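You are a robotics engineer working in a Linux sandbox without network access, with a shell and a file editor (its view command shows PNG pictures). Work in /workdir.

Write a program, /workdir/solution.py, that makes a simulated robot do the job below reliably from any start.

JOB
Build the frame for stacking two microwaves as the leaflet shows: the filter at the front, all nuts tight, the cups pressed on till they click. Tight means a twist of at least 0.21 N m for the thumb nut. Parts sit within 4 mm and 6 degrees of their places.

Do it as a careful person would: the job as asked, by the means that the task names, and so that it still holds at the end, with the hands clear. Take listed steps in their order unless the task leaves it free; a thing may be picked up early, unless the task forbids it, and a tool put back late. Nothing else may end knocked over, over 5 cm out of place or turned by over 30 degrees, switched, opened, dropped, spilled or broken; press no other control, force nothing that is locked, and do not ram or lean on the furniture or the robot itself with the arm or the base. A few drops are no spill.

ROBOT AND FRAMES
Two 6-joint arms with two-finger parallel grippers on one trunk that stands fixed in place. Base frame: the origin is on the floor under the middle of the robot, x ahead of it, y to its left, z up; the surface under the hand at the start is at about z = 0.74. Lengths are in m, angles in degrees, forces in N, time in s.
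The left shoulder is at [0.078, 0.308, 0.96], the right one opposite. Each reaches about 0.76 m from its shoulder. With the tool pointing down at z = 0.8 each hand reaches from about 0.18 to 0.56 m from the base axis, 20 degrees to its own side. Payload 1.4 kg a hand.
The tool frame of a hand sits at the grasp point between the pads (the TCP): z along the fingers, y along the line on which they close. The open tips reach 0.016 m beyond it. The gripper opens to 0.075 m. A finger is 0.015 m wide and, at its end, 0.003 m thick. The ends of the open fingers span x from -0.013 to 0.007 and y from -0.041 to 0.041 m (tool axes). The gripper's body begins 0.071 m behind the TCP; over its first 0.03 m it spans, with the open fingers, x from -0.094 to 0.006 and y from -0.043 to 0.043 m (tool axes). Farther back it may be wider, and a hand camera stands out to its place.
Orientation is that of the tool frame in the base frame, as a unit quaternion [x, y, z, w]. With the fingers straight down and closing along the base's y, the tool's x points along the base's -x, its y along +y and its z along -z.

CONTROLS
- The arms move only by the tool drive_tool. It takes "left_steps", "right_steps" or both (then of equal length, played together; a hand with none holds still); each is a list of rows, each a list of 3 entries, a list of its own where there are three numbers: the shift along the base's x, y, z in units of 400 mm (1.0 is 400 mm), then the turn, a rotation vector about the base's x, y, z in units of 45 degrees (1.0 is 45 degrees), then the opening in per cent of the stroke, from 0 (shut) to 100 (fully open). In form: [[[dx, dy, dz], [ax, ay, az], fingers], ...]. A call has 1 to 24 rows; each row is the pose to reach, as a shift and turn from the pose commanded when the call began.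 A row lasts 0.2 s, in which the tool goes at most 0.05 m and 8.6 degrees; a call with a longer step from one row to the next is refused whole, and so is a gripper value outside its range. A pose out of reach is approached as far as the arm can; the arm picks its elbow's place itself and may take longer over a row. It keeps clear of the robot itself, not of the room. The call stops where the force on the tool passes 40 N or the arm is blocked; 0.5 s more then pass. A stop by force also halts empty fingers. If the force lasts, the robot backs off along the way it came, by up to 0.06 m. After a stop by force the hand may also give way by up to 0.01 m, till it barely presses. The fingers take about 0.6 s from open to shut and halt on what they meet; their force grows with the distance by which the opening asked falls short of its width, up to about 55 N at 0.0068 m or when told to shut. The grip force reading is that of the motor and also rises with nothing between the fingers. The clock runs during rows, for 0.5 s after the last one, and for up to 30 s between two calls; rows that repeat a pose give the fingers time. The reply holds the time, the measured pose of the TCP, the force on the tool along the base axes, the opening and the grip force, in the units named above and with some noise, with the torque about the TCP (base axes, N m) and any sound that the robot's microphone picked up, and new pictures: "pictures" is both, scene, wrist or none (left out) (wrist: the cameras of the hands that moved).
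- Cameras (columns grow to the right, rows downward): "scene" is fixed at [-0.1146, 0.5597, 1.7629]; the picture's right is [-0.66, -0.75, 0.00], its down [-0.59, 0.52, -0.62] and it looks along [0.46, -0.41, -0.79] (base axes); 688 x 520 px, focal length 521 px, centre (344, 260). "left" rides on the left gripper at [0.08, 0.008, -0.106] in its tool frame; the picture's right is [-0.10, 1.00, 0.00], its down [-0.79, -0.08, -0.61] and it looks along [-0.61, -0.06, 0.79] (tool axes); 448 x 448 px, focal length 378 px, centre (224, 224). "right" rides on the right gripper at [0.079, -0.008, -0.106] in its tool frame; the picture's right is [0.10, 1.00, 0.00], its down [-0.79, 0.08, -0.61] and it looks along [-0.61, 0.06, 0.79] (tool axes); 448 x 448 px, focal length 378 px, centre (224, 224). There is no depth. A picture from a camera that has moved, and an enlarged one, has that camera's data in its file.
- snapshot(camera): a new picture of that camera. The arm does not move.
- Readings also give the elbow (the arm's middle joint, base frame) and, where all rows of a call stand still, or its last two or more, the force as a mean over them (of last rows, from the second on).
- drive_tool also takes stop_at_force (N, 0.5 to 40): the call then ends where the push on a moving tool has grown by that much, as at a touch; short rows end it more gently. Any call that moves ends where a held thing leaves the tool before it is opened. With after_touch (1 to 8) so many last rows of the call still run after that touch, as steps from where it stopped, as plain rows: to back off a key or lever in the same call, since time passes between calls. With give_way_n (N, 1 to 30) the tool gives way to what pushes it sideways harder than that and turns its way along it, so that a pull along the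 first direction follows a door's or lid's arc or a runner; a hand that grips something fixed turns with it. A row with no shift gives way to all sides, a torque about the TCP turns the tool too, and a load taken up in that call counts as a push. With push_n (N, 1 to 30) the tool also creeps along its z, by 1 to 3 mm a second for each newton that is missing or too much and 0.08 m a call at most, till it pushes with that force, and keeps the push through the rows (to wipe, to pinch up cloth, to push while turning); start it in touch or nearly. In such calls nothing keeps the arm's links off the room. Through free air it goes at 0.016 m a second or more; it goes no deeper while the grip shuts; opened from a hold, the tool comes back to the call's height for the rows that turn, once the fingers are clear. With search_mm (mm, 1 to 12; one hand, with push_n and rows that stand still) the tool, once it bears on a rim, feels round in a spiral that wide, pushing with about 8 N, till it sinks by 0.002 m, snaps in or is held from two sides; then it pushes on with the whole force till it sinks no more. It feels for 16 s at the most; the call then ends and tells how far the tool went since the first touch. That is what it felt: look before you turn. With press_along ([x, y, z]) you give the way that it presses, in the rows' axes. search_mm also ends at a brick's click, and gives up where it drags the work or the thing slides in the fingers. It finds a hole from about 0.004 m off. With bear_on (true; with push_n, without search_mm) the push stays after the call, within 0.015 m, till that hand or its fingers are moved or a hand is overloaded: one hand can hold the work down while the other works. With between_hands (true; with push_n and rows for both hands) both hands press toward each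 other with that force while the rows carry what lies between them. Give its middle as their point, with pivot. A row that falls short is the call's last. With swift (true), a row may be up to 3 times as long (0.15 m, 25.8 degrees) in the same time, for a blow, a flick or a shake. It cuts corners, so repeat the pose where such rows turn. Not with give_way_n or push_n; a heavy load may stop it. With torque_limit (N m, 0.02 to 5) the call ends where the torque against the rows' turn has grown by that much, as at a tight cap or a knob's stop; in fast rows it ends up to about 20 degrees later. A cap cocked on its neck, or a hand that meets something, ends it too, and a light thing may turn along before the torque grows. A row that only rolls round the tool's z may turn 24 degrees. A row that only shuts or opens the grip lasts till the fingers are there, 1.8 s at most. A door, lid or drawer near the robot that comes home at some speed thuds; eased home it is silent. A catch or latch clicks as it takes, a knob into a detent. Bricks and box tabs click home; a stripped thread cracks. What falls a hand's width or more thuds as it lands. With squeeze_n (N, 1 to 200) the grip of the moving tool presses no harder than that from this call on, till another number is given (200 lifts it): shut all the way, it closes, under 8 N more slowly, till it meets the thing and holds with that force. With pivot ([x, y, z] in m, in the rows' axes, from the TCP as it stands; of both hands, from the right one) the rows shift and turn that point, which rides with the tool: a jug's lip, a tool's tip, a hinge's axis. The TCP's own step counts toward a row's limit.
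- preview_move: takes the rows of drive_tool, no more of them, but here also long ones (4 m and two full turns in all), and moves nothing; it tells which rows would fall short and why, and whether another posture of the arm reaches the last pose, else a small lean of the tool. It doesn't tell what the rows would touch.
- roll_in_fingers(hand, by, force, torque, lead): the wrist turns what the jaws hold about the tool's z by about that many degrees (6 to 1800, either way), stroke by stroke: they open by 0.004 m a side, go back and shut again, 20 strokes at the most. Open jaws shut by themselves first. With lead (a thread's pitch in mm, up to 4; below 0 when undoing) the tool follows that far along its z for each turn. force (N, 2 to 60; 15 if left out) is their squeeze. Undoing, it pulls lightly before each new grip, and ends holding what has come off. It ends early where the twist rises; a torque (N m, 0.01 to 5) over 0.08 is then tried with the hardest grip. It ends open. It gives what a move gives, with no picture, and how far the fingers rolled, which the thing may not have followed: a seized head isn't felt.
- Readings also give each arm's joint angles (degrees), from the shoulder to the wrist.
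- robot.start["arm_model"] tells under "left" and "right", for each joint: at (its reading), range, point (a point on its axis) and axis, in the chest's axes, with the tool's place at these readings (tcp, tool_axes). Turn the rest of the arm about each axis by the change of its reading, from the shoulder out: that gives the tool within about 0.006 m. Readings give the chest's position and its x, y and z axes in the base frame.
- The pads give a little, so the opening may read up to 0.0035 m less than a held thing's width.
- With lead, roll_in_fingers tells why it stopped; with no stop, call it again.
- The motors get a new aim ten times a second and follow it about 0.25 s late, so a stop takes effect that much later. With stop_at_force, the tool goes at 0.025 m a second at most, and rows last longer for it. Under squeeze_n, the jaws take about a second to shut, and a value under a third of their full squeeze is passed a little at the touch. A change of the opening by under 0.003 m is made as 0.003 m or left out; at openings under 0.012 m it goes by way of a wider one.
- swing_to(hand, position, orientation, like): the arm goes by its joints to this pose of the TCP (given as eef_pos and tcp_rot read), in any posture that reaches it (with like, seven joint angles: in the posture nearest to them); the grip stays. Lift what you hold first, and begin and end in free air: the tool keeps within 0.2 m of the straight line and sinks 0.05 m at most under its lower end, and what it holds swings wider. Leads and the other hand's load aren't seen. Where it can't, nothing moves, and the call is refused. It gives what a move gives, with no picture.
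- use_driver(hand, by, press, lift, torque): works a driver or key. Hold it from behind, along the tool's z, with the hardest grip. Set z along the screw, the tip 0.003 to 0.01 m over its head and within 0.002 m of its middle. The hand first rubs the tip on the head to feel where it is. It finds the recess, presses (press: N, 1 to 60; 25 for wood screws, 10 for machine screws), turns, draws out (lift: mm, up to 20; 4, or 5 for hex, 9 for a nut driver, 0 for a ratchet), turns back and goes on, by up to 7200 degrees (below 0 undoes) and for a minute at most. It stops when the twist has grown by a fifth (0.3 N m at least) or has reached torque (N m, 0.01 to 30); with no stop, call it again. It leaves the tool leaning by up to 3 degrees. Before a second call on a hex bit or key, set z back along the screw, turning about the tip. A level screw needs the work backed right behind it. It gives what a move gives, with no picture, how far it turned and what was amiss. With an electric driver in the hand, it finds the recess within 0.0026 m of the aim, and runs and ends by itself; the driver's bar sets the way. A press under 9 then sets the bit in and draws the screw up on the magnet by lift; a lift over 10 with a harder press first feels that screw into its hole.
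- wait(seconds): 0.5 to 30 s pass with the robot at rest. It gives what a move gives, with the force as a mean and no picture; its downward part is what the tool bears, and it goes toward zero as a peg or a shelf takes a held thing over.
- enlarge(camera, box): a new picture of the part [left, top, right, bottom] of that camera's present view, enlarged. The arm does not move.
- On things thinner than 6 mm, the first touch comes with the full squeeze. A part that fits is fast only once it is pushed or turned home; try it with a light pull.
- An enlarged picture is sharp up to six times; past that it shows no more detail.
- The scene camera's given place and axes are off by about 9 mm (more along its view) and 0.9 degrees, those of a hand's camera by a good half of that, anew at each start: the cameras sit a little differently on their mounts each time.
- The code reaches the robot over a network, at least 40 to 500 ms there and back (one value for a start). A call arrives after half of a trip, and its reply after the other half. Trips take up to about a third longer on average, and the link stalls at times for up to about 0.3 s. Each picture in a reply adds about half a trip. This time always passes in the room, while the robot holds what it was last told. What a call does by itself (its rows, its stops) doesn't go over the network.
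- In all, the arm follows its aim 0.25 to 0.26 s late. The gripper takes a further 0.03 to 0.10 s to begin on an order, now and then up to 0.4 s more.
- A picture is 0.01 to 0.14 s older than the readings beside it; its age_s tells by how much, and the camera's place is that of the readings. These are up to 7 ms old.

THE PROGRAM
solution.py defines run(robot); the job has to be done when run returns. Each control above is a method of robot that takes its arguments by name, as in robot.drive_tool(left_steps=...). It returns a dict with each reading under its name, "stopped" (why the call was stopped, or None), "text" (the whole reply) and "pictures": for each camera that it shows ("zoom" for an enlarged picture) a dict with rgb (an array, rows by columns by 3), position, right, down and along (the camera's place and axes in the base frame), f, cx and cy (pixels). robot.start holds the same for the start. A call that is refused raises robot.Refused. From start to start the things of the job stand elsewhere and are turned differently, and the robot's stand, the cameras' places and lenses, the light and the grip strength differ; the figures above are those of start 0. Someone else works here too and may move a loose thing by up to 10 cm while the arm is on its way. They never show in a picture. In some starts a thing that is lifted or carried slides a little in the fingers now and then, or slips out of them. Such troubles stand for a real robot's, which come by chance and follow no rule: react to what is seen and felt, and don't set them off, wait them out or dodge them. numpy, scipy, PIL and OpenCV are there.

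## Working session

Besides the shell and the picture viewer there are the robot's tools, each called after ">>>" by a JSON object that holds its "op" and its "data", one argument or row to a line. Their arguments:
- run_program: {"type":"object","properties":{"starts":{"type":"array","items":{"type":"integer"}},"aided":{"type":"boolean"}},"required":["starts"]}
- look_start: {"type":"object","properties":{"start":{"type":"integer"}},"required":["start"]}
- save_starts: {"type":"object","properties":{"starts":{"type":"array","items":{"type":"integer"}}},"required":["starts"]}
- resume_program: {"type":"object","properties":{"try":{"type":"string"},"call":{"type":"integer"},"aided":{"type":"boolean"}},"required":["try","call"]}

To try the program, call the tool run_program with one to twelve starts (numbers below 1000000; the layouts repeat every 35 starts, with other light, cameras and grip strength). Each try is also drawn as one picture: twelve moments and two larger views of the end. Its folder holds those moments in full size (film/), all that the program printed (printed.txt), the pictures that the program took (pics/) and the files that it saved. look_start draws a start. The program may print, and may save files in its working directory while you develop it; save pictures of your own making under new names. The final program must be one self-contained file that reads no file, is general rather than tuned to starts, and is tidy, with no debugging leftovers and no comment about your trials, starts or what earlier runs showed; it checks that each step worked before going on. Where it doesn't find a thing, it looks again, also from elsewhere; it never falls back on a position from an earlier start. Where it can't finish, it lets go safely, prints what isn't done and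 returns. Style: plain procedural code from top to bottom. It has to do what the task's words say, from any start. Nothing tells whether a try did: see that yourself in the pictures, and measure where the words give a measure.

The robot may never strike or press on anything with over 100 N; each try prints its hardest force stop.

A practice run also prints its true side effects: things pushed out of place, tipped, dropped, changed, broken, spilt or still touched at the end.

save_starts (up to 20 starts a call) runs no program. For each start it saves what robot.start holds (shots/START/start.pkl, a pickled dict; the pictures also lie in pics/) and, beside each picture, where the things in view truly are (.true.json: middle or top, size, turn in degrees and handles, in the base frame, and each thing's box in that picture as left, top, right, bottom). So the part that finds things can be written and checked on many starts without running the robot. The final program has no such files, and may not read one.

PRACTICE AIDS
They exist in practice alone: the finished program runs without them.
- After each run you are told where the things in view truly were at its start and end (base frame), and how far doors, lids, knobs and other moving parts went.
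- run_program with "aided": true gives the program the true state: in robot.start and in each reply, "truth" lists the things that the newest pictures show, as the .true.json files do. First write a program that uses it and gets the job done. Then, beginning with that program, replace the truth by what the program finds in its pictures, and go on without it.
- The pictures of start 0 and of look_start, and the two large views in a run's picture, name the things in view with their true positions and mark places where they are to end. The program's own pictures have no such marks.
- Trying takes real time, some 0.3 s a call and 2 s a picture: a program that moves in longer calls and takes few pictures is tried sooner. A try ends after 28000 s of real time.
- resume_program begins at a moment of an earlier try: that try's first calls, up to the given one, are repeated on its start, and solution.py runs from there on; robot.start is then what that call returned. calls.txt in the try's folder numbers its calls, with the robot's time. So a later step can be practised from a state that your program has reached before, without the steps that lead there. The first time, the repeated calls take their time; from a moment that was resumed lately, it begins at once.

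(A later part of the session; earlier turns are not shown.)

```bash
cd /workdir; cat src/50_motion.py src/70_grasps.py
```

```text
# ---------------------------------------------------------------- moving the arms

FRICTION = np.array([0.3, 0.6, 0.5, 0.35, 0.35, 0.3])  # by how much each joint trails its command
STIFFNESS = np.array([80, 80, 80, 10, 10, 10]) * DEG
LEVER = np.array([0.5, 0.5, 0.4, 0.28, 0.22, 0.15]) * DEG
OWN_BODY = bundle(ROBOT_SOLIDS)
PARK = np.array([-35.0, -15, 95, 75, 90, 0])
UP = np.array([0, 0, 1.0])
RETREAT = 0.015
LIFT = shift(z=RETREAT)
SOUNDS = []
MISSED = {}  # kind: where a part was when it fell, or where it was looked for in vain


class Setback(Exception):
    """A step did not work out."""


def lost(name, how):
    """Gives up a part that is not where it should be; the setback to raise."""
    kind = BODY[name]['kind']
    MISSED[kind] = where(name)
    if BODY[name]['parent'] in SIDE:
        ARM[BODY[name]['parent']]['held'] = None
    forget(name)
    return Setback('a %s %s' % (kind, how))


def call(robot, control, **arguments):
    try:
        reply = getattr(robot, control)(**arguments)
    except robot.Refused as refusal:
        raise Setback('%s was refused: %s' % (control, refusal))
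    if 'left_eef_pos' in reply:
        take_readings(reply)
    SOUNDS.extend(line for line in reply['text'].splitlines() if line.startswith('heard'))
    dbg_call(control, arguments, reply)  #dbg
    return reply


def send(robot, hand, poses, hold=0, pictures='none', **options):
    """Plays commanded tool poses, with the hand's present grip."""
    arm, poses = ARM[hand], list(poses) + [poses[-1]] * hold
    for first in range(0, len(poses), 24):
        before, some = arm['command'], poses[first:first + 24]
        options[hand + '_steps'] = [[((pose[:3, 3] - before[:3, 3]) / 0.4).tolist(),
                                     (untwist(pose @ inverse(before))[3:] / (45 * DEG)).tolist(), arm['grip']] for pose in some]
        reply = call(robot, 'drive_tool', pictures=pictures, **options)
        arm['command'] = some[-1]
        if reply['stopped'] or 'out of reach' in reply['text']:
            arm.update(command=arm['read'], synced=False)
            if 'other arm' in reply['text']:
                ARM[OTHER[hand]]['berth'] = min(0.04, ARM[OTHER[hand]]['berth'] + 0.005)
            break
    if arm['held'] and (arm['opening'] < 1.2 * MM or 'left the tool' in (reply['stopped'] or '')):
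        raise lost(arm['held'], 'slipped out of the fingers')
    return reply


def snapshot(robot, hand):
    """A picture by a hand's camera, with fresh readings, taken at rest."""
    return make_view(send(robot, hand, [ARM[hand]['command']], pictures='wrist')['pictures'][hand], hand + ' camera')


def synchronise(robot, hand):
    """Makes the commanded pose known again after a stop; the tool must be in free air."""
    arm = ARM[hand]
    if not arm['synced']:
        arm['synced'] = True
        call(robot, 'swing_to', hand=hand, position=arm['command'][:3, 3].tolist(),
             orientation=Rotation.from_matrix(arm['command'][:3, :3]).as_quat().tolist())


def solve(hand, tool):
    """True joint angles for a tool pose in the room, or None."""
    return arm_joints(hand, inverse(BODY[hand + ' base']['pose']) @ tool)


def as_read(hand, q):
    read = q
    for _ in range(4):
        read = q - joint_errors(hand, read)
    return read


def joint_room(hand, q):
    """Degrees left to the nearest joint limit."""
    if q is None:
        return -99.0
    q = q - ARM[hand]['terms'][:6]
    return min((q - USABLE_LOW).min(), (HIGH - q).min())


def fixtures(hand, ignore=(), floor=0.04):
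    """The solids that a hand must keep clear of; the floor stands for all that may lie on the table unseen."""
    solids = [placed(TABLE_SOLID, shift(z=floor)), placed(LEAFLET_SOLID, where('plate'))] + ROBOT_SOLIDS
    for name in things():
        if name not in ignore and BODY[name]['parent'] != hand:
            solids += body_solids(name)
    return solids


def obstacles(hand):
    """The fixtures and the other arm, with the room that it needs to lower what it holds."""
    other = ARM[OTHER[hand]]
    solids = arm_solids(OTHER[hand], other['berth'])
    if other['held']:
        drop = np.clip(where(other['held'])[2, 3] - TABLE - 0.03, 0, 0.08)
        solids += [placed(planes, shift(z=-drop)) for planes in solids]
    return bundle(fixtures(hand) + solids)


def tool_balls(opening, load=None):
    """Balls that fill the gripper, and the load (kind, pose in the tool frame) if there is one."""
    finger = FINGER_BALLS + (0, opening / 2, 0, 0)
    racks = [(x, s * (opening / 2 + 0.015), -0.066, 0.012) for x in (-0.085, -0.05, -0.012) for s in (1, -1)]
    balls = [finger, finger * (1, -1, 1, 1), racks, TOOL_BALLS]
    if load:
        own = SHAPE[load[0]]['balls']
        balls.append(np.c_[moved(load[1], own[:, :3]), own[:, 3]])
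    return np.vstack(balls)


def load_of(hand):
    held = ARM[hand]['held']
    return held and (BODY[held]['kind'], BODY[held]['pose'])


def gap(scene, centres, radii):
    planes, starts = scene
    depths = np.maximum.reduceat(planes[:, :3] @ centres.T + planes[:, 3:], starts, axis=0)
    return (depths.min(axis=0) - radii).min()


def clearance(hand, q, scene, balls):
    """The room round an arm, or what is left of the margin that its controller keeps from the robot's body."""
    frames = true_frames(hand, q)
    parts = [(frames[6], balls), (frames[2], LINK_BALLS[2]), (frames[3], LINK_BALLS[3])]
    room = gap(scene, np.vstack([moved(frame, own[:, :3]) for frame, own in parts]),
               np.concatenate([own[:, 3] for _, own in parts]))
    if frames[6, 0, 3] > 0.38 or room < 0:
        return room
    read = arm_frames(hand, q - joint_errors(hand, q))[6]
    return min(room, gap(OWN_BODY, moved(read, balls[:, :3]), balls[:, 3]) - ARM[hand]['margin'])


def travel(a, b):
    """Roughly how far some part of the arm goes between two postures, in metres."""
    return np.linalg.norm((b - a) * LEVER)


def plan(hand, goal, margin=0.025):
    """Postures by way of which the arm gets to the goal with room to spare, or None."""
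    scene, balls = obstacles(hand), tool_balls(max(ARM[hand]['opening'], ARM[hand]['grip'] * 0.75 * MM), load_of(hand))
    start = true_joints(hand)
    ends = [(q, clearance(hand, q, scene, balls) - MM) for q in (start, goal)]

    def free(a, b):
        for share in RANDOM.permutation(np.linspace(0, 1, int(travel(a, b) / 0.015) + 2)):
            q = a + (b - a) * share
            if clearance(hand, q, scene, balls) < min([margin] + [room + 0.1 * travel(q, end) for end, room in ends]):
                return False
        return True

    if free(start, goal):
        return [goal]
    for scatter in (6, 12, 20, 35):
        ways = []
        for _ in range(60):
            offset = (RANDOM.normal(size=6) * (0.5, 0.7, 0.7, 1, 0.5, 0.5) - (0, 0.7, 0.3, 0, 0, 0)) * scatter
            shares = RANDOM.uniform(0, 1, 1) if RANDOM.random() < 0.4 else RANDOM.uniform(0, 0.2, 2) * (1, -1) + (0, 1)
            ways.append([start] + [np.clip(start + (goal - start) * share + offset, USABLE_LOW + 5, HIGH - 5)
                                   for share in shares] + [goal])
        for way in sorted(ways, key=lambda way: sum(map(travel, way[:-1], way[1:]))):
            if all(map(free, way[:-1], way[1:])):
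                return way[1:]
    return None


def rows_to(hand, before, after, pace):
    """Commanded poses from one commanded posture to another, at a share of the top speed."""
    count = 1
    while True:
        poses = [arm_frames(hand, before + (after - before) * i / count)[6] for i in range(count + 1)]
        worst = max(max(np.linalg.norm(a[:3, 3] - b[:3, 3]) / 0.048, angle_between(a, b) / 8.3)
                    for a, b in zip(poses[:-1], poses[1:])) / pace
        if worst <= 1:
            return poses[1:]
        count = int(math.ceil(count * worst))


def sag(hand, q):
    """What has to be added to the joints' commands to bear the load."""
    return (weight_torques(hand, q) - weight_torques(hand, q, weight_of(hand))) / STIFFNESS


def bearing(hand, point, force):
    """What has to be added to the joints' commands for a point of the tool to bear on something with a force."""
    frames = true_frames(hand, true_joints(hand))
    return np.r_[force, np.cross(moved(frames[6], point), force)] @ joint_twists(hand, frames) / STIFFNESS


def commands(hand, postures, pace, extras=None):
    """Commanded poses that lead the arm through true postures, ahead of it by what its joints trail and by some extras."""
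    arm = ARM[hand]
    postures = [as_read(hand, q) for q in [solve(hand, where(hand))] + postures]
    before, poses = arm_joints(hand, arm['command']), []
    ahead, turned = before - postures[0] - sag(hand, postures[0]), postures[0]
    for q, extra in zip(postures[1:], extras or [0.0] * len(postures)):
        moving = np.abs(q - turned) * LEVER > 0.15 * MM
        ahead = np.where(moving, np.sign(q - turned) * FRICTION, ahead)
        turned = np.where(moving, q, turned)
        after = np.clip(q + ahead + sag(hand, q) + extra, LOW, HIGH)
        poses += rows_to(hand, before, after, pace)
        before = after
    return poses


def go(robot, hand, q):
    """Goes to a posture through free air; False if there is no way."""
    way, load = plan(hand, q), load_of(hand)
    if not way:
        return False
    synchronise(robot, hand)
    reply = send(robot, hand, commands(hand, way, 0.4 if load and load[0] not in COLOUR else 1.0), 1)
    if reply['stopped']:
        raise Setback('the %s arm was stopped on its way' % hand)
    return 'other arm' not in reply['text']


def park(robot, hand):
    if travel(true_joints(hand), PARK) > 0.05:
        go(robot, hand, PARK)


def line(start, goal, step):
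    """Poses along the straight way to a goal."""
    count = int(max(np.linalg.norm(goal[:3, 3] - start[:3, 3]), angle_between(start, goal) * 0.004) / step) + 1
    return [between(start, goal, (i + 1) / count) for i in range(count)]


def postures_for(hand, tools):
    postures = [solve(hand, tool) for tool in tools]
    if min(joint_room(hand, q) for q in postures) < -2:
        raise Setback('a pose is out of reach')
    return postures


def glide(robot, hand, goal, step=0.02, hold=1):
    """Takes the tool along a straight line; the other hand makes way if need be."""
    for _ in range(2):
        reply = send(robot, hand, commands(hand, postures_for(hand, line(where(hand), goal, step)), 1.0), hold)
        if 'other arm' not in reply['text'] or ARM[OTHER[hand]]['held']:
            return
        park(robot, OTHER[hand])


def miss(hand, goal, points):
    """How far some points of the tool are from where the goal has them."""
    return moved(where(hand), points) - moved(goal, points)


def backed(command, back, distance):
    """A command moved by a distance along a retreat, which is given as a motion of the room."""
    return between(command, back @ command, distance / RETREAT)


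def sink(robot, hand, depth, back=LIFT):
    """Lowers the command slowly, or moves it against another retreat."""
    steps = np.linspace(0, depth, min(5, int(abs(depth) / MM) + 1) + int(abs(depth) / 0.008) + 1)[1:]
    send(robot, hand, [backed(ARM[hand]['command'], back, -step) for step in steps], 1)


def come_in(robot, hand, command, back=LIFT):
    """Goes to a command by way of a short retreat, so that the joints' friction always acts alike."""
    way = [backed(command, back, away * MM) for away in (15, 15, 11, 7, 4, 2, 0)]
    send(robot, hand, line(ARM[hand]['command'], way[0], 0.01) + way[1:], 1)


def hover(robot, hand, goal, points, near, tries=4, back=LIFT, askew=1.5):
    """Brings some points of the tool to their goals, correcting the command by what the readings show."""
    centre = moved(goal, np.mean(points, axis=0))
    for attempt in range(tries):
        off = miss(hand, goal, points)
        dbg_hover(hand, goal, off)  #dbg
        if max(np.linalg.norm(off * (1, 1, 0.3), axis=1).max() / near, angle_between(where(hand), goal) / askew) < 1 + attempt / 5:
            return
        error = untwist(shift(*-centre) @ where(hand) @ inverse(goal) @ shift(*centre))
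        gain = 0.9 if np.abs(off).max() > 5 * MM else np.array([0.65, 0.65, 0.45, 0.5, 0.5, 0.5])
        come_in(robot, hand, about(centre, *np.split(-gain * error, 2)) @ ARM[hand]['command'], back)


def press(robot, hand, point, force, brief=False):
    """Sets the joints' commands off their readings so that a point of the tool bears with a force, from now on or briefly."""
    arm = ARM[hand]
    before = arm_joints(hand, arm['command'])
    after = np.clip(arm_joints(hand, arm['read']) + bearing(hand, point, force) + sag(hand, arm['q']), LOW, HIGH)
    rows = rows_to(hand, before, after, min(0.45 if brief else 0.3, travel(before, after) * 8 + 0.01))
    if brief:
        rows += rows[-1:] * 3 + rows_to(hand, after, before, 1.0)
    return send(robot, hand, rows, 1)


def relax(robot, hand):
    """Takes the push out of an arm that touches something."""
    press(robot, hand, (0, 0, 0), np.zeros(3))


def want_opening(hand, opening):
    """Sets the opening that the next rows ask for."""
    ARM[hand]['grip'] = float(np.clip(opening / 0.075 * 100, 0, 100))


def set_grip(robot, hand, opening, hold=0, **options):
    want_opening(hand, opening)
    return send(robot, hand, [ARM[hand]['command']], hold, **options)


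def viewing_pose(hand, target, distance, attitude):
    """The tool pose with this attitude that shows the target above the fingers in the picture."""
    ray = np.array([0, -0.2, 1]) / math.hypot(0.2, 1)
    offset = moved(attitude @ BODY[hand + ' camera']['pose'], ray * distance)
    return shift(*(np.array(target) - offset)) @ attitude


def look(robot, hand, target, distance, yaw, tilt, side=0.0, name=None):
    """A picture of a point, from the reachable place most like the one asked for that shows it, and a panel from aside."""
    scene, balls = obstacles(hand), tool_balls(ARM[hand]['opening'], load_of(hand))
    screens = ROBOT_SOLIDS + arm_solids(OTHER[hand]) + [
        planes for other in things() if other not in (name, ARM[hand]['held']) for planes in body_solids(other)]
    changes = block(range(-120, 121, 15), range(-48, 49, 8), (0, -0.15, 0.15, 0.3, 0.6, 1.0))
    for more_yaw, more_tilt, farther in changes[np.argsort(np.sum((changes / (30, 12, 0.15)) ** 2, axis=1))]:
        tool = viewing_pose(hand, target, distance * (1 + farther), pointing(yaw + more_yaw, tilt + more_tilt, side))
        eye, q = (tool @ BODY[hand + ' camera']['pose'])[:3, 3], solve(hand, tool)
        if name and BODY[name]['kind'] in PANELS and abs((eye - target) @ where(name)[:3, 1]) < 0.42 * np.linalg.norm(eye - target):
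            continue
        if joint_room(hand, q) < 4 or clearance(hand, q, scene, balls) < 0.025:
            continue
        if not hidden(eye, np.array([target], float), screens, 0.025)[0] and go(robot, hand, q):
            return snapshot(robot, hand)
    return None


# ---------------------------------------------------------------- choosing grasps

def grasps_of(kind, aims, yaws, bites, step=7.5, play=14):
    """Grasps that aim at some points (x, z) of a part, as (cost, width, opening, tool pose)."""
    form, grasps = SHAPE[kind], []
    for x, z in aims:
        for yaw, tilt, _ in block(yaws, np.arange(-180, 180, step), (0,)):
            aim = shift(x * MM, 0, z * MM) @ pointing(yaw, tilt)
            planes = placed(form['solids'][0], inverse(aim))
            entry = min(offset / normal for normal, offset in planes[:, 2:] if normal < -1e-6)
            width = np.ptp(moved(inverse(aim), form['corners'])[:, 1])
            cost = abs(x) / 60 + (0 if kind in ('nut', 'cup') else abs((yaw + 45) % 90 - 45) / 5)
            for rank, bite in enumerate(bites):
                forward = bite * MM - entry - FINGERTIP
                if ((PALM + (0, 0, forward)) @ planes[:, :3].T + planes[:, 3]).max(axis=1).min() > 4 * MM:
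                    grasps.append((cost + 0.1 * rank ** 2, width, width + play * MM, aim @ shift(z=forward)))
    return grasps


FINGERTIP = 0.016
# Points of the gripper's body and camera that a long part may run into.
PALM = np.vstack([block(range(-94, 7, 20), (0,), (-71,)), block((70, 101), (0,), (-106,))]) * MM
ROUND, SQUARE, OBLONG = range(0, 360, 15), range(0, 360, 90), (0, 180)
# For each kind: the usual grasps, then those kept for parts that are hard to get at.
GRASPS = {
    'pillar': [grasps_of('pillar', [(0, 0)], ROUND, (30, 22, 15, 10)),
               grasps_of('pillar', [(0, 9), (0, 16)], ROUND, (22, 15, 10), 4)],
    'nut': [grasps_of('nut', [(0, 2)], ROUND, (12, 9, 7)), grasps_of('nut', [(0, 4)], ROUND, (16, 12, 8), 4, 10)],
    'cup': [grasps_of('cup', [(0, 0)], ROUND, (14, 12, 10)), grasps_of('cup', [(0, 4)], ROUND, (22, 16, 11), 4, 10)],
    'stop': [grasps_of('stop', [(0, 13)], ROUND, (20, 15, 11, 8)),
             grasps_of('stop', [(0, 2), (0, 16), (0, 19)], ROUND, (15, 11, 8), 4)],
    'rail': [grasps_of('rail', [(13, 0)], OBLONG, (17, 12, 9))],
    **{kind: [grasps_of(kind, [(0, 14)], OBLONG, (22, 17), play=27)] for kind in PANELS},
}
GRASPS['filter'].append(grasps_of('filter', [(x, 14) for x in range(-160, 161, 40)], OBLONG, (13,), play=15))
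SQUEEZE = {'pillar': 30, 'nut': 20, 'cup': 4, 'stop': 25, 'rail': 55, **dict.fromkeys(PANELS, 55)}
# The turns that leave a part as it is.
TWINS = {kind: [turn(2, yaw) for yaw in yaws] for kind, yaws in dict(
    pillar=SQUARE, nut=ROUND, cup=ROUND, stop=OBLONG, rail=(0,), **dict.fromkeys(PANELS, OBLONG)).items()}
TWINS['pillar'] += [twin @ turn(0, 180) for twin in TWINS['pillar']]
# How high a part is lifted over its place before it goes down.
RISE = {'pillar': 0.095, 'rail': 0.055, 'nut': 0.04, 'cup': 0.035, 'stop': 0.035, **dict.fromkeys(PANELS, 0.075)}


def standoff(tool):
    """The pose from which a grasp is looked at and approached."""
    return shift(z=0.02) @ tool @ shift(z=-0.045)


def leanings(kind, pose, most, level):
    """A pose with the cost nil, and for a panel those that it can be leant into about some level, with their costs."""
    hinge = shift(z=level)
    leans = range(-most, most + 1, 3) if kind in PANELS and abs(pose[2, 2]) > 0.7 else (0,)
    return [(abs(lean) / 4, pose @ hinge @ turn(0, lean) @ inverse(hinge)) for lean in leans]


def effort(hand, tool, rise, slack=0.0):
    """How awkward it is for an arm to hold this pose and to rise from it."""
    steepness = math.acos(min(1.0, max(-1.0, -tool[2, 2]))) / DEG
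    room = joint_room(hand, solve(hand, tool)) + 3 * slack if steepness < 75 else 0
    if room > 3.5:
        room = min(room, joint_room(hand, solve(hand, shift(z=rise) @ tool)) + 3 * slack)
    return (steepness / 40) ** 2 + (6 / room) ** 2 if room > 3.5 else math.inf


def best_pose(hand, choices, grasp, opening, scene, rise, limit=math.inf, slack=0.0):
    """Of some (cost, pose) of a part, the cheapest that the hand can hold it in; (limit, None) if none is under the limit."""
    best, balls = (limit, None), tool_balls(opening) - (0, 0, 0, 2 * MM * slack)
    rated = [(cost + effort(hand, pose @ grasp, rise, slack), pose) for cost, pose in choices if cost < limit]
    for cost, pose in sorted(rated, key=lambda entry: entry[0]):
        if cost >= best[0] - 0.05:
            break
        room = math.inf
        for tool in (pose @ grasp, shift(z=rise) @ pose @ grasp, standoff(pose @ grasp)):
            if room > MM:
                q = solve(hand, tool)
                room = min(room, clearance(hand, q, scene, balls)) if joint_room(hand, q) > 0 else 0
        if room > MM and cost + (2.5 * MM / room) ** 2 < best[0]:
            best = cost + (2.5 * MM / room) ** 2, pose
    return best


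def hands_for(place):
    return [hand for hand in SIDE if SIDE[hand] * place[1, 3] > -0.1]


def goal_choices(name, place):
    """The poses in which a part may go to its place on the plate; a long one is best not swung round."""
    kind = BODY[name]['kind']
    twins = [where('plate') @ place @ twin for twin in TWINS[kind]]
    return [(cost + angle_between(twin, where(name)) / (20 if kind in PANELS else 900), pose)
            for twin in twins for cost, pose in leanings(kind, twin, 15, -0.022)]


def dead_ends(name, place, poses):
    """Which of some poses of a part leave no square grasp in which it can go to its place."""
    kind, hand = BODY[name]['kind'], hands_for(place)[0]
    scene, goals = bundle(fixtures(hand, [name], 0.0)), goal_choices(name, place)
    grasps = [(grasp, opening) for cost, width, opening, grasp in GRASPS[kind][0]
              if cost < 1 and best_pose(hand, goals, grasp, width + 0.008, scene, RISE[kind])[1] is not None]
    return [all(best_pose(hand, [(0, pose)], grasp, opening, scene, 0.05, 7)[1] is None for grasp, opening in grasps)
            for pose in poses]


def relay_choices(name, place):
    """Poses in which a small part may be put down on the plate to be taken anew, the more like its place the better."""
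    kind, side = BODY[name]['kind'], np.sign(place[1, 3])
    choices = []
    for number, rest in enumerate(RESTS[kind][:{'stop': 3, 'cup': 1}.get(kind, 2)]):
        for yaw in range(0, 360, 30):
            for twin in TWINS[kind][:2] if not number or kind == 'stop' else TWINS[kind][::1 + (kind == 'nut')]:
                turned = turn(2, yaw) @ rest @ twin
                if number:
                    cost = 6 + (-abs(turned[0, 2]) if kind == 'pillar' else turned[0, 2] - 0.5 * side * turned[1, 2])
                else:
                    cost = min(angle_between(turned, other) for other in TWINS[kind]) / 45
                choices += [(cost + more, where('plate') @ shift(x, side * y, 3 * MM) @ turned)
                            for more, x, y in ((0, 0.03, 0.08), (0.5, 0.0, -0.08), (0.3, -0.02, 0.13))]
    others = [where(other) for other in things() if other not in (name, 'plate')]
    choices = [(cost, pose) for cost, pose in choices if all(np.linalg.norm((other - pose)[:2, 3]) > 0.06 for other in others)]
    if kind != 'stop':
        return choices
    costs, poses = zip(*choices)
    return list(zip(costs + dead_ends(name, place, poses) * RANDOM.uniform(4, 8, len(poses)), poses))


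def choose_grasp(name, hands, ends, coming=()):
    """The hand, its pose, the part's pose and width in it and the opening, for the best grasp that also serves one of the ends."""
    kind, pose = BODY[name]['kind'], where(name)
    floor = np.clip(moved(pose, SHAPE[kind]['corners'])[:, 2].min() - TABLE, 0, 0.008)
    starts, best = leanings(kind, pose, 48, 0.014), (math.inf, None)
    for tier, hand in [(tier, hand) for tier in range(len(GRASPS[kind])) for hand in hands]:
        if tier and best[0] < 8:
            break
        scene = bundle(fixtures(hand, [name], floor) + list(coming))
        grasps = [(tier + cost + angle_between(pose @ grasp, where(hand)) / 300, width, opening, grasp)
                  for cost, width, opening, grasp in GRASPS[kind][tier] if (pose @ grasp)[2, 2] < -0.2]
        least = [cost + min(more + effort(hand, start @ grasp, 0.05) for more, start in starts) for cost, *_, grasp in grasps]
        for index in np.argsort(least):
            cost, width, opening, grasp = grasps[index]
            if least[index] >= best[0]:
                break
            first, start = best_pose(hand, starts, grasp, opening, scene, 0.05, best[0] - cost)
            if start is not None:
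                last, end = best_pose(hand, ends, grasp, width + 0.008, scene, RISE[kind], best[0] - cost - first)
                if end is not None:
                    best = cost + first + last, (hand, start @ grasp, inverse(grasp), width, opening)
    dbg_log('grasp', name, len(ends), '%.1f' % best[0], best[1] and (best[1][0], 'steep %.0f' % (math.acos(-best[1][1][2, 2]) / DEG), round(best[1][3] / MM), 'lean %.0f' % angle_between(best[1][1] @ best[1][2], pose), (best[1][2][:3, 3] / MM).round(), solve(best[1][0], best[1][1]).round()))  #dbg
    return best[1]
```

```bash
cd /workdir; cat src/85_fitting.py
```

```text
# ---------------------------------------------------------------- fitting a part to its place

# For each kind: the points that must meet their counterparts, how deep they go in, and how near they must be.
FIT = {
    'pillar': ([(0, 0, -25)], 8, 0.8), 'rail': ([(-130, 0, -5), (130, 0, -5)], 30, 1.0),
    'short vent': ([(-115, 0, -24), (115, 0, -24)], 50, 1.1), 'long vent': ([(-215, 0, -24), (215, 0, -24)], 50, 1.1),
    'filter': ([(-215, 0, -24), (215, 0, -24)], 50, 1.1),
    'nut': ([(0, 0, -7)], 12.5, 0.6), 'cup': ([(0, 0, -9)], 6, 0.7), 'stop': ([(0, 0, -24.5)], 9, 0.6),
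}
GROOVE = 50 * MM
SPIRAL = np.linspace(0.1, 1, 21)
SHUT_TIP = np.array([-MM, 0, FINGERTIP])


def on_plate(name):
    return inverse(where('plate')) @ where(name)


def twin_of(name, place):
    """The one of a place's equivalent poses that a part is nearest to."""
    own = on_plate(name)
    return min((place @ twin for twin in TWINS[BODY[name]['kind']]), key=lambda pose: angle_between(pose, own))


def key_points(name, place):
    """A part's key points in its own frame, whichever way round it goes to its place."""
    return moved(inverse(twin_of(name, place)) @ place, np.array(FIT[BODY[name]['kind']][0]) * MM)


def offsets(name, place):
    """How far a part's key points are from their places, in the plate's axes."""
    points = key_points(name, place)
    return moved(on_plate(name), points) - moved(twin_of(name, place), points)


def is_seated(name, place):
    askew = 15 if BODY[name]['kind'] == 'nut' else 5.5
    return bool(np.abs(offsets(name, place)).max() < 3.5 * MM and angle_between(on_plate(name), twin_of(name, place)) < askew)


def is_engaged(name, place):
    """Whether all key points of a part are in their counterparts."""
    off = offsets(name, place)
    return bool(off[:, 2].max() < (FIT[BODY[name]['kind']][1] - 3) * MM and np.abs(off[:, :2]).max() < 7 * MM)


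def rub(robot, hand, middle, point, radius, force):
    """Feels round a tool pose in a spiral and back to it, while a point of the tool bears down with a force."""
    tools = [shift(radius * t * math.cos(18 * t), radius * t * math.sin(18 * t)) @ middle for t in SPIRAL] + [middle]
    forces = [(-0.4 * math.sin(18 * t), 0.4 * math.cos(18 * t), -1) for t in SPIRAL] + [-UP]
    extras = [bearing(hand, point, force * np.array(way)) for way in forces]
    send(robot, hand, commands(hand, postures_for(hand, tools), 1.0, extras), 1)


def as_built(kind, place):
    """A place, but for a panel moved to where the grooves of its two pillars really are."""
    if kind not in PANELS:
        return place
    grooves = []
    for end in moved(place, np.array(FIT[kind][0]) * MM):
        stud = shift(*np.sign(end[:2]) * (0.13, 0.23), 0.028)
        pillar = min((name for name in things() if BODY[name]['kind'] == 'pillar'),
                     key=lambda name: np.linalg.norm((on_plate(name) - stud)[:3, 3]))
        grooves.append(moved(inverse(place) @ on_plate(pillar) @ inverse(twin_of(pillar, stud)), (*end[:2], 0.053)))
    x, y, _ = grooves[1] - grooves[0]
    return place @ shift(*np.mean(grooves, axis=0)[:2]) @ turn(2, math.atan2(y, x) / DEG)


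def heights(robot, hand, place):
    """How high the held part's key points are over their places; a long part is looked at by the other hand."""
    name = ARM[hand]['held']
    if BODY[name]['kind'] not in COLOUR:
        measure_held(robot, hand, snapshot(robot, OTHER[hand]))
    dbg_log('at', (offsets(name, place) / MM).round(1).tolist(), ARM[hand]['force'])  #dbg
    return offsets(name, place)[:, 2]


def held_points(hand, place):
    """The held part's key points in the tool's frame."""
    name = ARM[hand]['held']
    return moved(BODY[name]['pose'], key_points(name, place))


def bring_over(robot, hand, place, end):
    """Brings the held part to a little above where it meets its place, and measures it there."""
    depth = FIT[BODY[ARM[hand]['held']]['kind']][1]
    send(robot, hand, commands(hand, postures_for(hand, line(where(hand), tool_for(hand, end, (depth + 20) * MM), 0.01) + [
        tool_for(hand, end, (depth + height) * MM) for height in (17, 14, 11)]), 1.0), 1)
    measure_held(robot, hand)
    heights(robot, hand, place)


def goes_in(robot, hand, place, which=slice(None), back=LIFT):
    """Whether some key points of the held part are well below where they meet their counterparts."""
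    depth = FIT[BODY[ARM[hand]['held']]['kind']][1] * MM
    enough = min(4 * MM, depth / 2)
    level = heights(robot, hand, place)[which].max() - depth
    if -enough - MM / 2 < level < -1.5 * MM:
        sink(robot, hand, 4 * MM, back)
        level = heights(robot, hand, place)[which].max() - depth
    return level < -enough


def feel_in(robot, hand, place, end):
    """Lets the held part a few millimetres into its place, feeling round for it if need be; True if that worked."""
    name = ARM[hand]['held']
    _, depth, near = FIT[BODY[name]['kind']]
    bring_over(robot, hand, place, end)
    hover(robot, hand, tool_for(hand, end, (depth + 3) * MM), held_points(hand, place), near * MM)
    sink(robot, hand, offsets(name, place)[:, 2].max() + (6 - depth) * MM)
    for radius in (2 * MM, 4 * MM):
        if goes_in(robot, hand, place):
            return True
        rub(robot, hand, tool_for(hand, end, depth * MM), held_points(hand, place).mean(axis=0), radius, 2.5)
    return goes_in(robot, hand, place)


def steer(robot, hand, place, aim, index, aside):
    """Turns only the wrist, whose joints stick least, till an end of a panel is so far aside of its groove or drops into it."""
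    arm = ARM[hand]
    name, axes = arm['held'], (where('plate') @ place)[:3, :3]
    for _ in range(6):
        points = moved(where(name), key_points(name, place))
        off = (points - moved(where('plate') @ aim, key_points(name, place))) @ axes[:, 1]
        error = aside - off[index]
        dbg_log('   steer', (off / MM).round(1), (offsets(name, place)[:, 2] / MM).round(1))  #dbg
        if abs(error) < 0.6 * MM or offsets(name, place)[index, 2] < GROOVE - 2.5 * MM:
            return
        wanted = np.zeros((2, 3))
        wanted[:, 1] = np.clip(np.clip(off, -MM, MM) - off, -2 * MM, 2 * MM)
        wanted[index, 1] = math.copysign(np.clip(abs(error), 1.3 * MM, 2.5 * MM), error)
        twists = joint_twists(hand, true_frames(hand, true_joints(hand))).T[3:] * DEG
        rates = np.hstack([(twists[:, :3] + np.cross(twists[:, 3:], point)) @ axes * (0.4, 1, 0.4) for point in points])
        step = np.r_[0, 0, 0, np.linalg.solve(rates @ rates.T + np.eye(3) * (0.5 * MM) ** 2, rates @ wanted.ravel())]
        send(robot, hand, [arm_frames(hand, np.clip(arm_joints(hand, arm['command']) + step, LOW, HIGH))[6]], 1)


def rocking(hand, place, index):
    """The retreat that lifts one end of a held panel about the other."""
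    hinge, end = moved(where(hand), held_points(hand, place)[[1 - index, index]])
    return about(hinge, np.zeros(3), RETREAT * np.cross(end - hinge, UP) / np.sum((end - hinge) ** 2))


def draw_in(robot, hand, place, aim, index, tries):
    """Moves a panel along itself till an end of it no longer reaches beyond the bottom of its groove."""
    name = ARM[hand]['held']
    point = key_points(name, place)[index]
    outward = aim[:3, 0] * np.sign(point[0])
    for _ in range(tries):
        beyond = (moved(on_plate(name), point) - moved(aim, point)) @ outward
        dbg_log('   beyond %.1f' % (beyond / MM))  #dbg
        if beyond < -0.3 * MM:
            return
        sink(robot, hand, np.clip(beyond + MM, 1.5 * MM, 4 * MM), shift(*RETREAT * where('plate')[:3, :3] @ outward))


def find_groove(robot, hand, place, aim, index, back):
    """Lets one end of a panel down into its groove, sliding it to and fro on the pillar if it misses; True if that worked."""
    name = ARM[hand]['held']
    if offsets(name, place)[index, 2] > GROOVE + 6 * MM:
        sink(robot, hand, offsets(name, place)[index, 2] - GROOVE - 4 * MM, back)
    draw_in(robot, hand, place, aim, index, 3)
    steer(robot, hand, place, aim, index, 0.0)
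    sink(robot, hand, max(0.0, offsets(name, place)[index, 2] - GROOVE + 6 * MM), back)
    for aside in (1.5, 2.5, 3.5, 4.5):
        if goes_in(robot, hand, place, index, back):
            return True
        other_depth = GROOVE - offsets(name, place)[1 - index, 2]
        if other_depth > 12 * MM:
            sink(robot, hand, 9 * MM - other_depth, rocking(hand, place, 1 - index))
        draw_in(robot, hand, place, aim, index, 1)
        point = key_points(name, place)[index]
        off = (moved(on_plate(name), point) - moved(aim, point)) @ place[:3, 1]
        steer(robot, hand, place, aim, index, -math.copysign(aside * MM, off))
        sink(robot, hand, 1.5 * MM, back)
    return goes_in(robot, hand, place, index, back)


def watch(robot, hand, point):
    """Lets the other hand measure a held part near one of its points, and stay there."""
    name = ARM[hand]['held']
    view = look_from_shoulder(robot, OTHER[hand], moved(where(name), point * (0.8, 0, 0.8)), 0.27, name)
    if view:
        measure_held(robot, hand, view)


def second_opinion(robot, hand, place):
    """Whether the other hand sees a held small part in its place, in case the holder's posture is misjudged."""
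    loosen(hand, np.diag(WANDER * 8) ** 2)
    watch(robot, hand, np.zeros(3))
    park(robot, OTHER[hand])
    return goes_in(robot, hand, place)


def far_end_first(hand, place):
    """The numbers of a held long part's ends, beginning with the one that is farther from the other hand's shoulder."""
    points = moved(where(hand), held_points(hand, place))
    return np.argsort(-np.linalg.norm(points - (0.06, 0.3 * SIDE[OTHER[hand]], 0.96), axis=1))


def wedge_depth(end):
    """How far a panel that leans as in this pose goes into its grooves before it wedges."""
    return 4 * MM + 1.3 * MM / max(math.acos(min(1.0, abs(end[2, 2]))), 1e-3)


def thread_in(robot, hand, place, end):
    """Lets a panel into its grooves aslant: the far end short of its groove's bottom, then home, then the other end."""
    name = ARM[hand]['held']
    kind, points, deep = BODY[name]['kind'], key_points(name, place), min(10 * MM, wedge_depth(end) - MM)
    first, second = far_end_first(hand, place)
    watch(robot, hand, points[first])
    aim = as_built(kind, place) @ inverse(place) @ end
    low, high = moved(aim, points[[first, second]])
    length = np.linalg.norm(high - low)
    slanted = about(low, 2.2 * MM * (high - low) / length, np.cross(high - low, UP) * (deep + 7 * MM) / length ** 2) @ aim
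    bring_over(robot, hand, place, slanted)
    hover(robot, hand, tool_for(hand, slanted, GROOVE + 6 * MM), [held_points(hand, place)[first]], 1.6 * MM, askew=0.7)
    if not find_groove(robot, hand, place, aim, first, LIFT):
        return False
    draw_in(robot, hand, place, aim, second, 2)
    sink(robot, hand, max(0.0, offsets(name, place)[first, 2] - GROOVE + deep))
    watch(robot, hand, points[second])
    aim = as_built(kind, place) @ inverse(place) @ end
    return find_groove(robot, hand, place, aim, second, rocking(hand, place, second)) and is_engaged(name, place)


def settle(robot, hand, place, end):
    """Takes a part that has found its way in down to its seat, working it away from where it catches."""
    name, aside = ARM[hand]['held'], np.zeros(3)
    for radius in (1 * MM, 2 * MM, 3 * MM):
        if offsets(name, place)[:, 2].max() < 2.5 * MM or not is_engaged(name, place):
            break
        aside = np.clip(aside - 2 * offsets(name, place).mean(axis=0) * (1, 1, 0), -2 * radius, 2 * radius)
        rub(robot, hand, tool_for(hand, shift(*aside) @ end, 0), held_points(hand, place).mean(axis=0), radius, 2.5)
        heights(robot, hand, place)


def find_again(view, name):
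    """Measures a part that has been let go near its place; True if it is found."""
    register(view)
    shifts = [STILL, spread(2, 2, 8, 3, 2, 2)]
    return track(view, name, shifts + [spread(5, 6, 20, 8, 5, 3)] * (BODY[name]['kind'] not in COLOUR))


def check_seat(robot, hand, name, place):
    """Whether a part is in its place, as a hand sees it from where it is or else from farther off; None if it is not found."""
    found = hand and find_again(snapshot(robot, hand), name)
    dbg_log('SEATED?', name, found, (offsets(name, place) / MM).round(1).tolist(), angle_between(on_plate(name), twin_of(name, place)))  #dbg
    if not (found and is_seated(name, place)):
        worst = key_points(name, place)[np.argmax(np.linalg.norm(offsets(name, place), axis=1))]
        view = look_near(robot, moved(where(name), worst * (0.6, 0, 0)), 0.28, 0, name)
        found = view and find_again(view, name)
        dbg_log('SEATED??', name, found, (offsets(name, place) / MM).round(1).tolist(), angle_between(on_plate(name), twin_of(name, place)))  #dbg
    return is_seated(name, place) if found else None


def accept(name, place, seated):
    """Counts a part as built in if it is seated, and else as loose."""
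    if not seated:
        attach(name, None)
        raise Setback('a %s does not sit in its place' % BODY[name]['kind'])
    loosen(name, spread(2, 2, 2, 1, 1, 0))
    assume(name, 'plate', twin_of(name, place), spread(0.7, 0.7, 0.2, 0.5, 0.3, 3))


def confirm(robot, hand, name, place):
    """Accepts a small part that rests in its place; a nut may have caught its thread higher up."""
    seated = check_seat(robot, hand, name, place)
    if seated is False and BODY[name]['kind'] == 'nut' and is_engaged(name, place):
        place = place @ shift(z=offsets(name, place)[0, 2])
        seated = is_seated(name, place)
    accept(name, place, seated)


def fit_small(robot, hand, place, end):
    name = ARM[hand]['held']
    kind = BODY[name]['kind']
    move(robot, hand, tool_for(hand, end, RISE[kind]))
    measure_held(robot, hand)
    heading = math.atan2(*(inverse(where('plate')) @ where(hand + ' camera'))[1::-1, 2]) + RANDOM.normal(0, 0.7)
    aims = [shift(aside * math.cos(heading), aside * math.sin(heading)) @ end for aside in (0, 2 * MM, -2 * MM)]
    if not any(feel_in(robot, hand, place, aim) or second_opinion(robot, hand, place) for aim in aims):
        withdraw(robot, hand, RISE[kind])
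        raise Setback('a %s does not go in' % kind)
    sink(robot, hand, offsets(name, place)[0, 2] + 3 * MM)
    settle(robot, hand, place, end)
    release(robot, hand, 'plate')
    confirm(robot, hand, name, place)
    return name


def pressing_pose(hand, name, spot):
    """The tool pose in which the shut fingertips bear best from above on a spot of a part."""
    point = shift(*moved(where(name), spot))
    choices = [(0.0, point @ pointing(yaw, tilt)) for yaw in range(-90, 91, 15) for tilt in range(-20, 56, 5)]
    pose = best_pose(hand, choices, shift(*-SHUT_TIP) @ shift(z=-5 * MM), 0.0, bundle(fixtures(hand, [name], 0.0)), 0.03)[1]
    if pose is None:
        raise Setback('a %s is out of reach' % BODY[name]['kind'])
    return pose @ shift(*-SHUT_TIP)


def touch(robot, hand, name, spot):
    """Sets the shut fingertips down on a spot of a part; gives the tool's pose there."""
    set_grip(robot, hand, 0, 1, squeeze_n=30)
    if ARM[hand]['opening'] > 1.5 * MM:
        set_grip(robot, hand, ARM[hand]['opening'] + 0.012, 1)
        raise Setback('the fingers are not clear')
    move(robot, hand, shift(z=0.035) @ pressing_pose(hand, name, spot))
    register(snapshot(robot, hand))
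    tool = pressing_pose(hand, name, spot)
    glide(robot, hand, shift(z=0.012) @ tool, 0.006)
    hover(robot, hand, shift(z=0.01) @ tool, [SHUT_TIP], 2 * MM, 3)
    sink(robot, hand, miss(hand, tool, SHUT_TIP)[2] + 4 * MM)
    return tool


def tamp(robot, name, place):
    """Presses down the higher end of a panel that is stuck aslant in its grooves; True if it is then seated."""
    end = key_points(name, place)[np.argmax(offsets(name, place)[:, 2])]
    spot = end * (0.75, 0, -1)
    hand = 'left' if moved(where(name), spot)[1] > 0 else 'right'
    park(robot, OTHER[hand])
    touch(robot, hand, name, spot)
    for force in (3, 5, 5, 7, 7, 9):
        press(robot, hand, SHUT_TIP, -force * UP)
        if moved(inverse(where('plate')) @ where(hand), SHUT_TIP)[2] < 0.054:
            break
    relax(robot, hand)
    withdraw(robot, hand, 0.06)
    put_body(name, BODY[name]['kind'], 'plate', twin_of(name, place), spread(1.2, 0.7, 1, 0.7, 0.2, 0.2))
    return check_seat(robot, None, name, place)


def lower_long(robot, hand, place, end):
    """Lowers a long part that has found its way in as far as its lean and the hand's room allow; True if it stays in."""
    name = ARM[hand]['held']
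    depth = FIT[BODY[name]['kind']][1] * MM
    scene, balls = bundle(fixtures(hand, floor=0.0)), tool_balls(ARM[hand]['opening'] + 0.012)
    height = max(0.0, depth - wedge_depth(end) - 3 * MM)
    while height < depth - 12 * MM and clearance(hand, postures_for(hand, [tool_for(hand, end, height)])[0], scene, balls) < 4 * MM:
        height += 4 * MM
    sink(robot, hand, offsets(name, place)[:, 2].mean() - height + 3 * MM)
    heights(robot, hand, place)
    if not height:
        settle(robot, hand, place, end)
    return is_engaged(name, place)


def straighten(robot, hand, place):
    """Stands a panel that has turned in the fingers on the plate beside its place, so that it turns back."""
    arm = ARM[hand]
    name, planned = arm['held'], arm['planned']
    inward = -0.05 * place[:3, 3] * (1, 1, 0) / np.linalg.norm(place[:2, 3])
    spot = shift(*inward) @ shift(-0.015 * (BODY[name]['kind'] == 'short vent')) @ place
    end = best_pose(hand, goal_choices(name, spot), inverse(planned), 0.01, bundle(fixtures(hand, floor=0.0)), 0.1, slack=1.0)[1]
    if end is None:
        raise Setback('a %s cannot be straightened' % BODY[name]['kind'])
    tool = end @ inverse(planned)
    droop = where('plate')[2, 3] + 3 * MM - moved(tool @ BODY[name]['pose'], SHAPE[BODY[name]['kind']]['corners'])[:, 2].min()
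    move(robot, hand, shift(z=droop + 0.06) @ tool)
    glide(robot, hand, shift(z=max(droop, 0.0) + 0.01) @ tool, 0.008)
    glide(robot, hand, shift(z=-0.012) @ tool, 0.003)
    put_body(name, BODY[name]['kind'], hand, planned, in_tool_axes(planned, spread(5, 0.5, 4, 1, 4, 0.5)))
    withdraw(robot, hand, 0.08)
    measure_held(robot, hand)


def fit_long(robot, hand, place, end):
    name = ARM[hand]['held']
    kind = BODY[name]['kind']
    move(robot, hand, tool_for(hand, end, RISE[kind]))
    measure_held(robot, hand)
    for index in far_end_first(hand, place)[kind in PANELS:]:
        watch(robot, hand, key_points(name, place)[index])
    if not ((thread_in if kind in PANELS else feel_in)(robot, hand, place, end) and lower_long(robot, hand, place, end)):
        withdraw(robot, hand, RISE[kind] - offsets(name, place)[:, 2].min())
        raise Setback('a %s does not go in' % kind)
    release(robot, hand, 'plate')
    put_body(name, kind, 'plate', twin_of(name, place), spread(1.2, 0.7, 1, 0.7, 0.2, 0.2))
    for pillar in things():
        if BODY[pillar]['kind'] == 'pillar':
            loosen(pillar, spread(0.4, 0.4, 0, 0, 0, 1))
    seated = check_seat(robot, OTHER[hand], name, place)
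    for _ in range(2):
        if seated is False and kind in PANELS and (np.abs(offsets(name, place)) < (0.005, 0.005, 0.045)).all():
            seated = tamp(robot, name, place)
    accept(name, place, seated)
    return name


def find(robot, kind, place):
    """The loose part of a kind that is nearest to a place; looks for those that are missing."""
    point = (where('plate') @ place)[:3, 3]
    if kind not in COLOUR:
        return find_long(robot, kind, place)
    if kind in MISSED:
        spot = MISSED.pop(kind)[:3, 3].copy()
        spot[2] = TABLE + (0.075 if over_rails(spot) else 0.02)
        for distance, more_yaw in ((0.3, 0), (0.4, 50), (0.4, -50)):
            view = not all_known(kind) and look_near(robot, spot, distance, more_yaw)
            if view:
                register(view)
                review(view)
    for scatter in (0.03, 0.06):
        if not nearest(kind, point, math.inf if all_known(kind) else 0.9):
            for hand in sorted(SIDE, key=lambda hand: -SIDE[hand] * place[1, 3]):
                if any(all_known(kind) or nearest(kind, point, 0.9) for _ in views_of_table(robot, hand, scatter)):
                    break
    name = nearest(kind, point)
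    if not name:
        raise Setback('no %s is to be found' % kind)
    return name


def find_long(robot, kind, place):
    usual = where('plate') @ place @ shift(y=-0.1 * np.sign((inverse(place)[:3, 3])[1]))
    name = None if kind in MISSED else nearest(kind, usual[:3, 3], 0.6)
    near = MISSED.pop(kind, usual)
    for attempt in range(3):
        name = name or search_long(robot, kind, near if attempt < 2 else usual, (0.2, 0.15, 40))
        if name and look_over(robot, name):
            return name
        if name:
            near = where(name)
            forget(name)
        name = None
    raise Setback('no %s is to be found' % kind)
```

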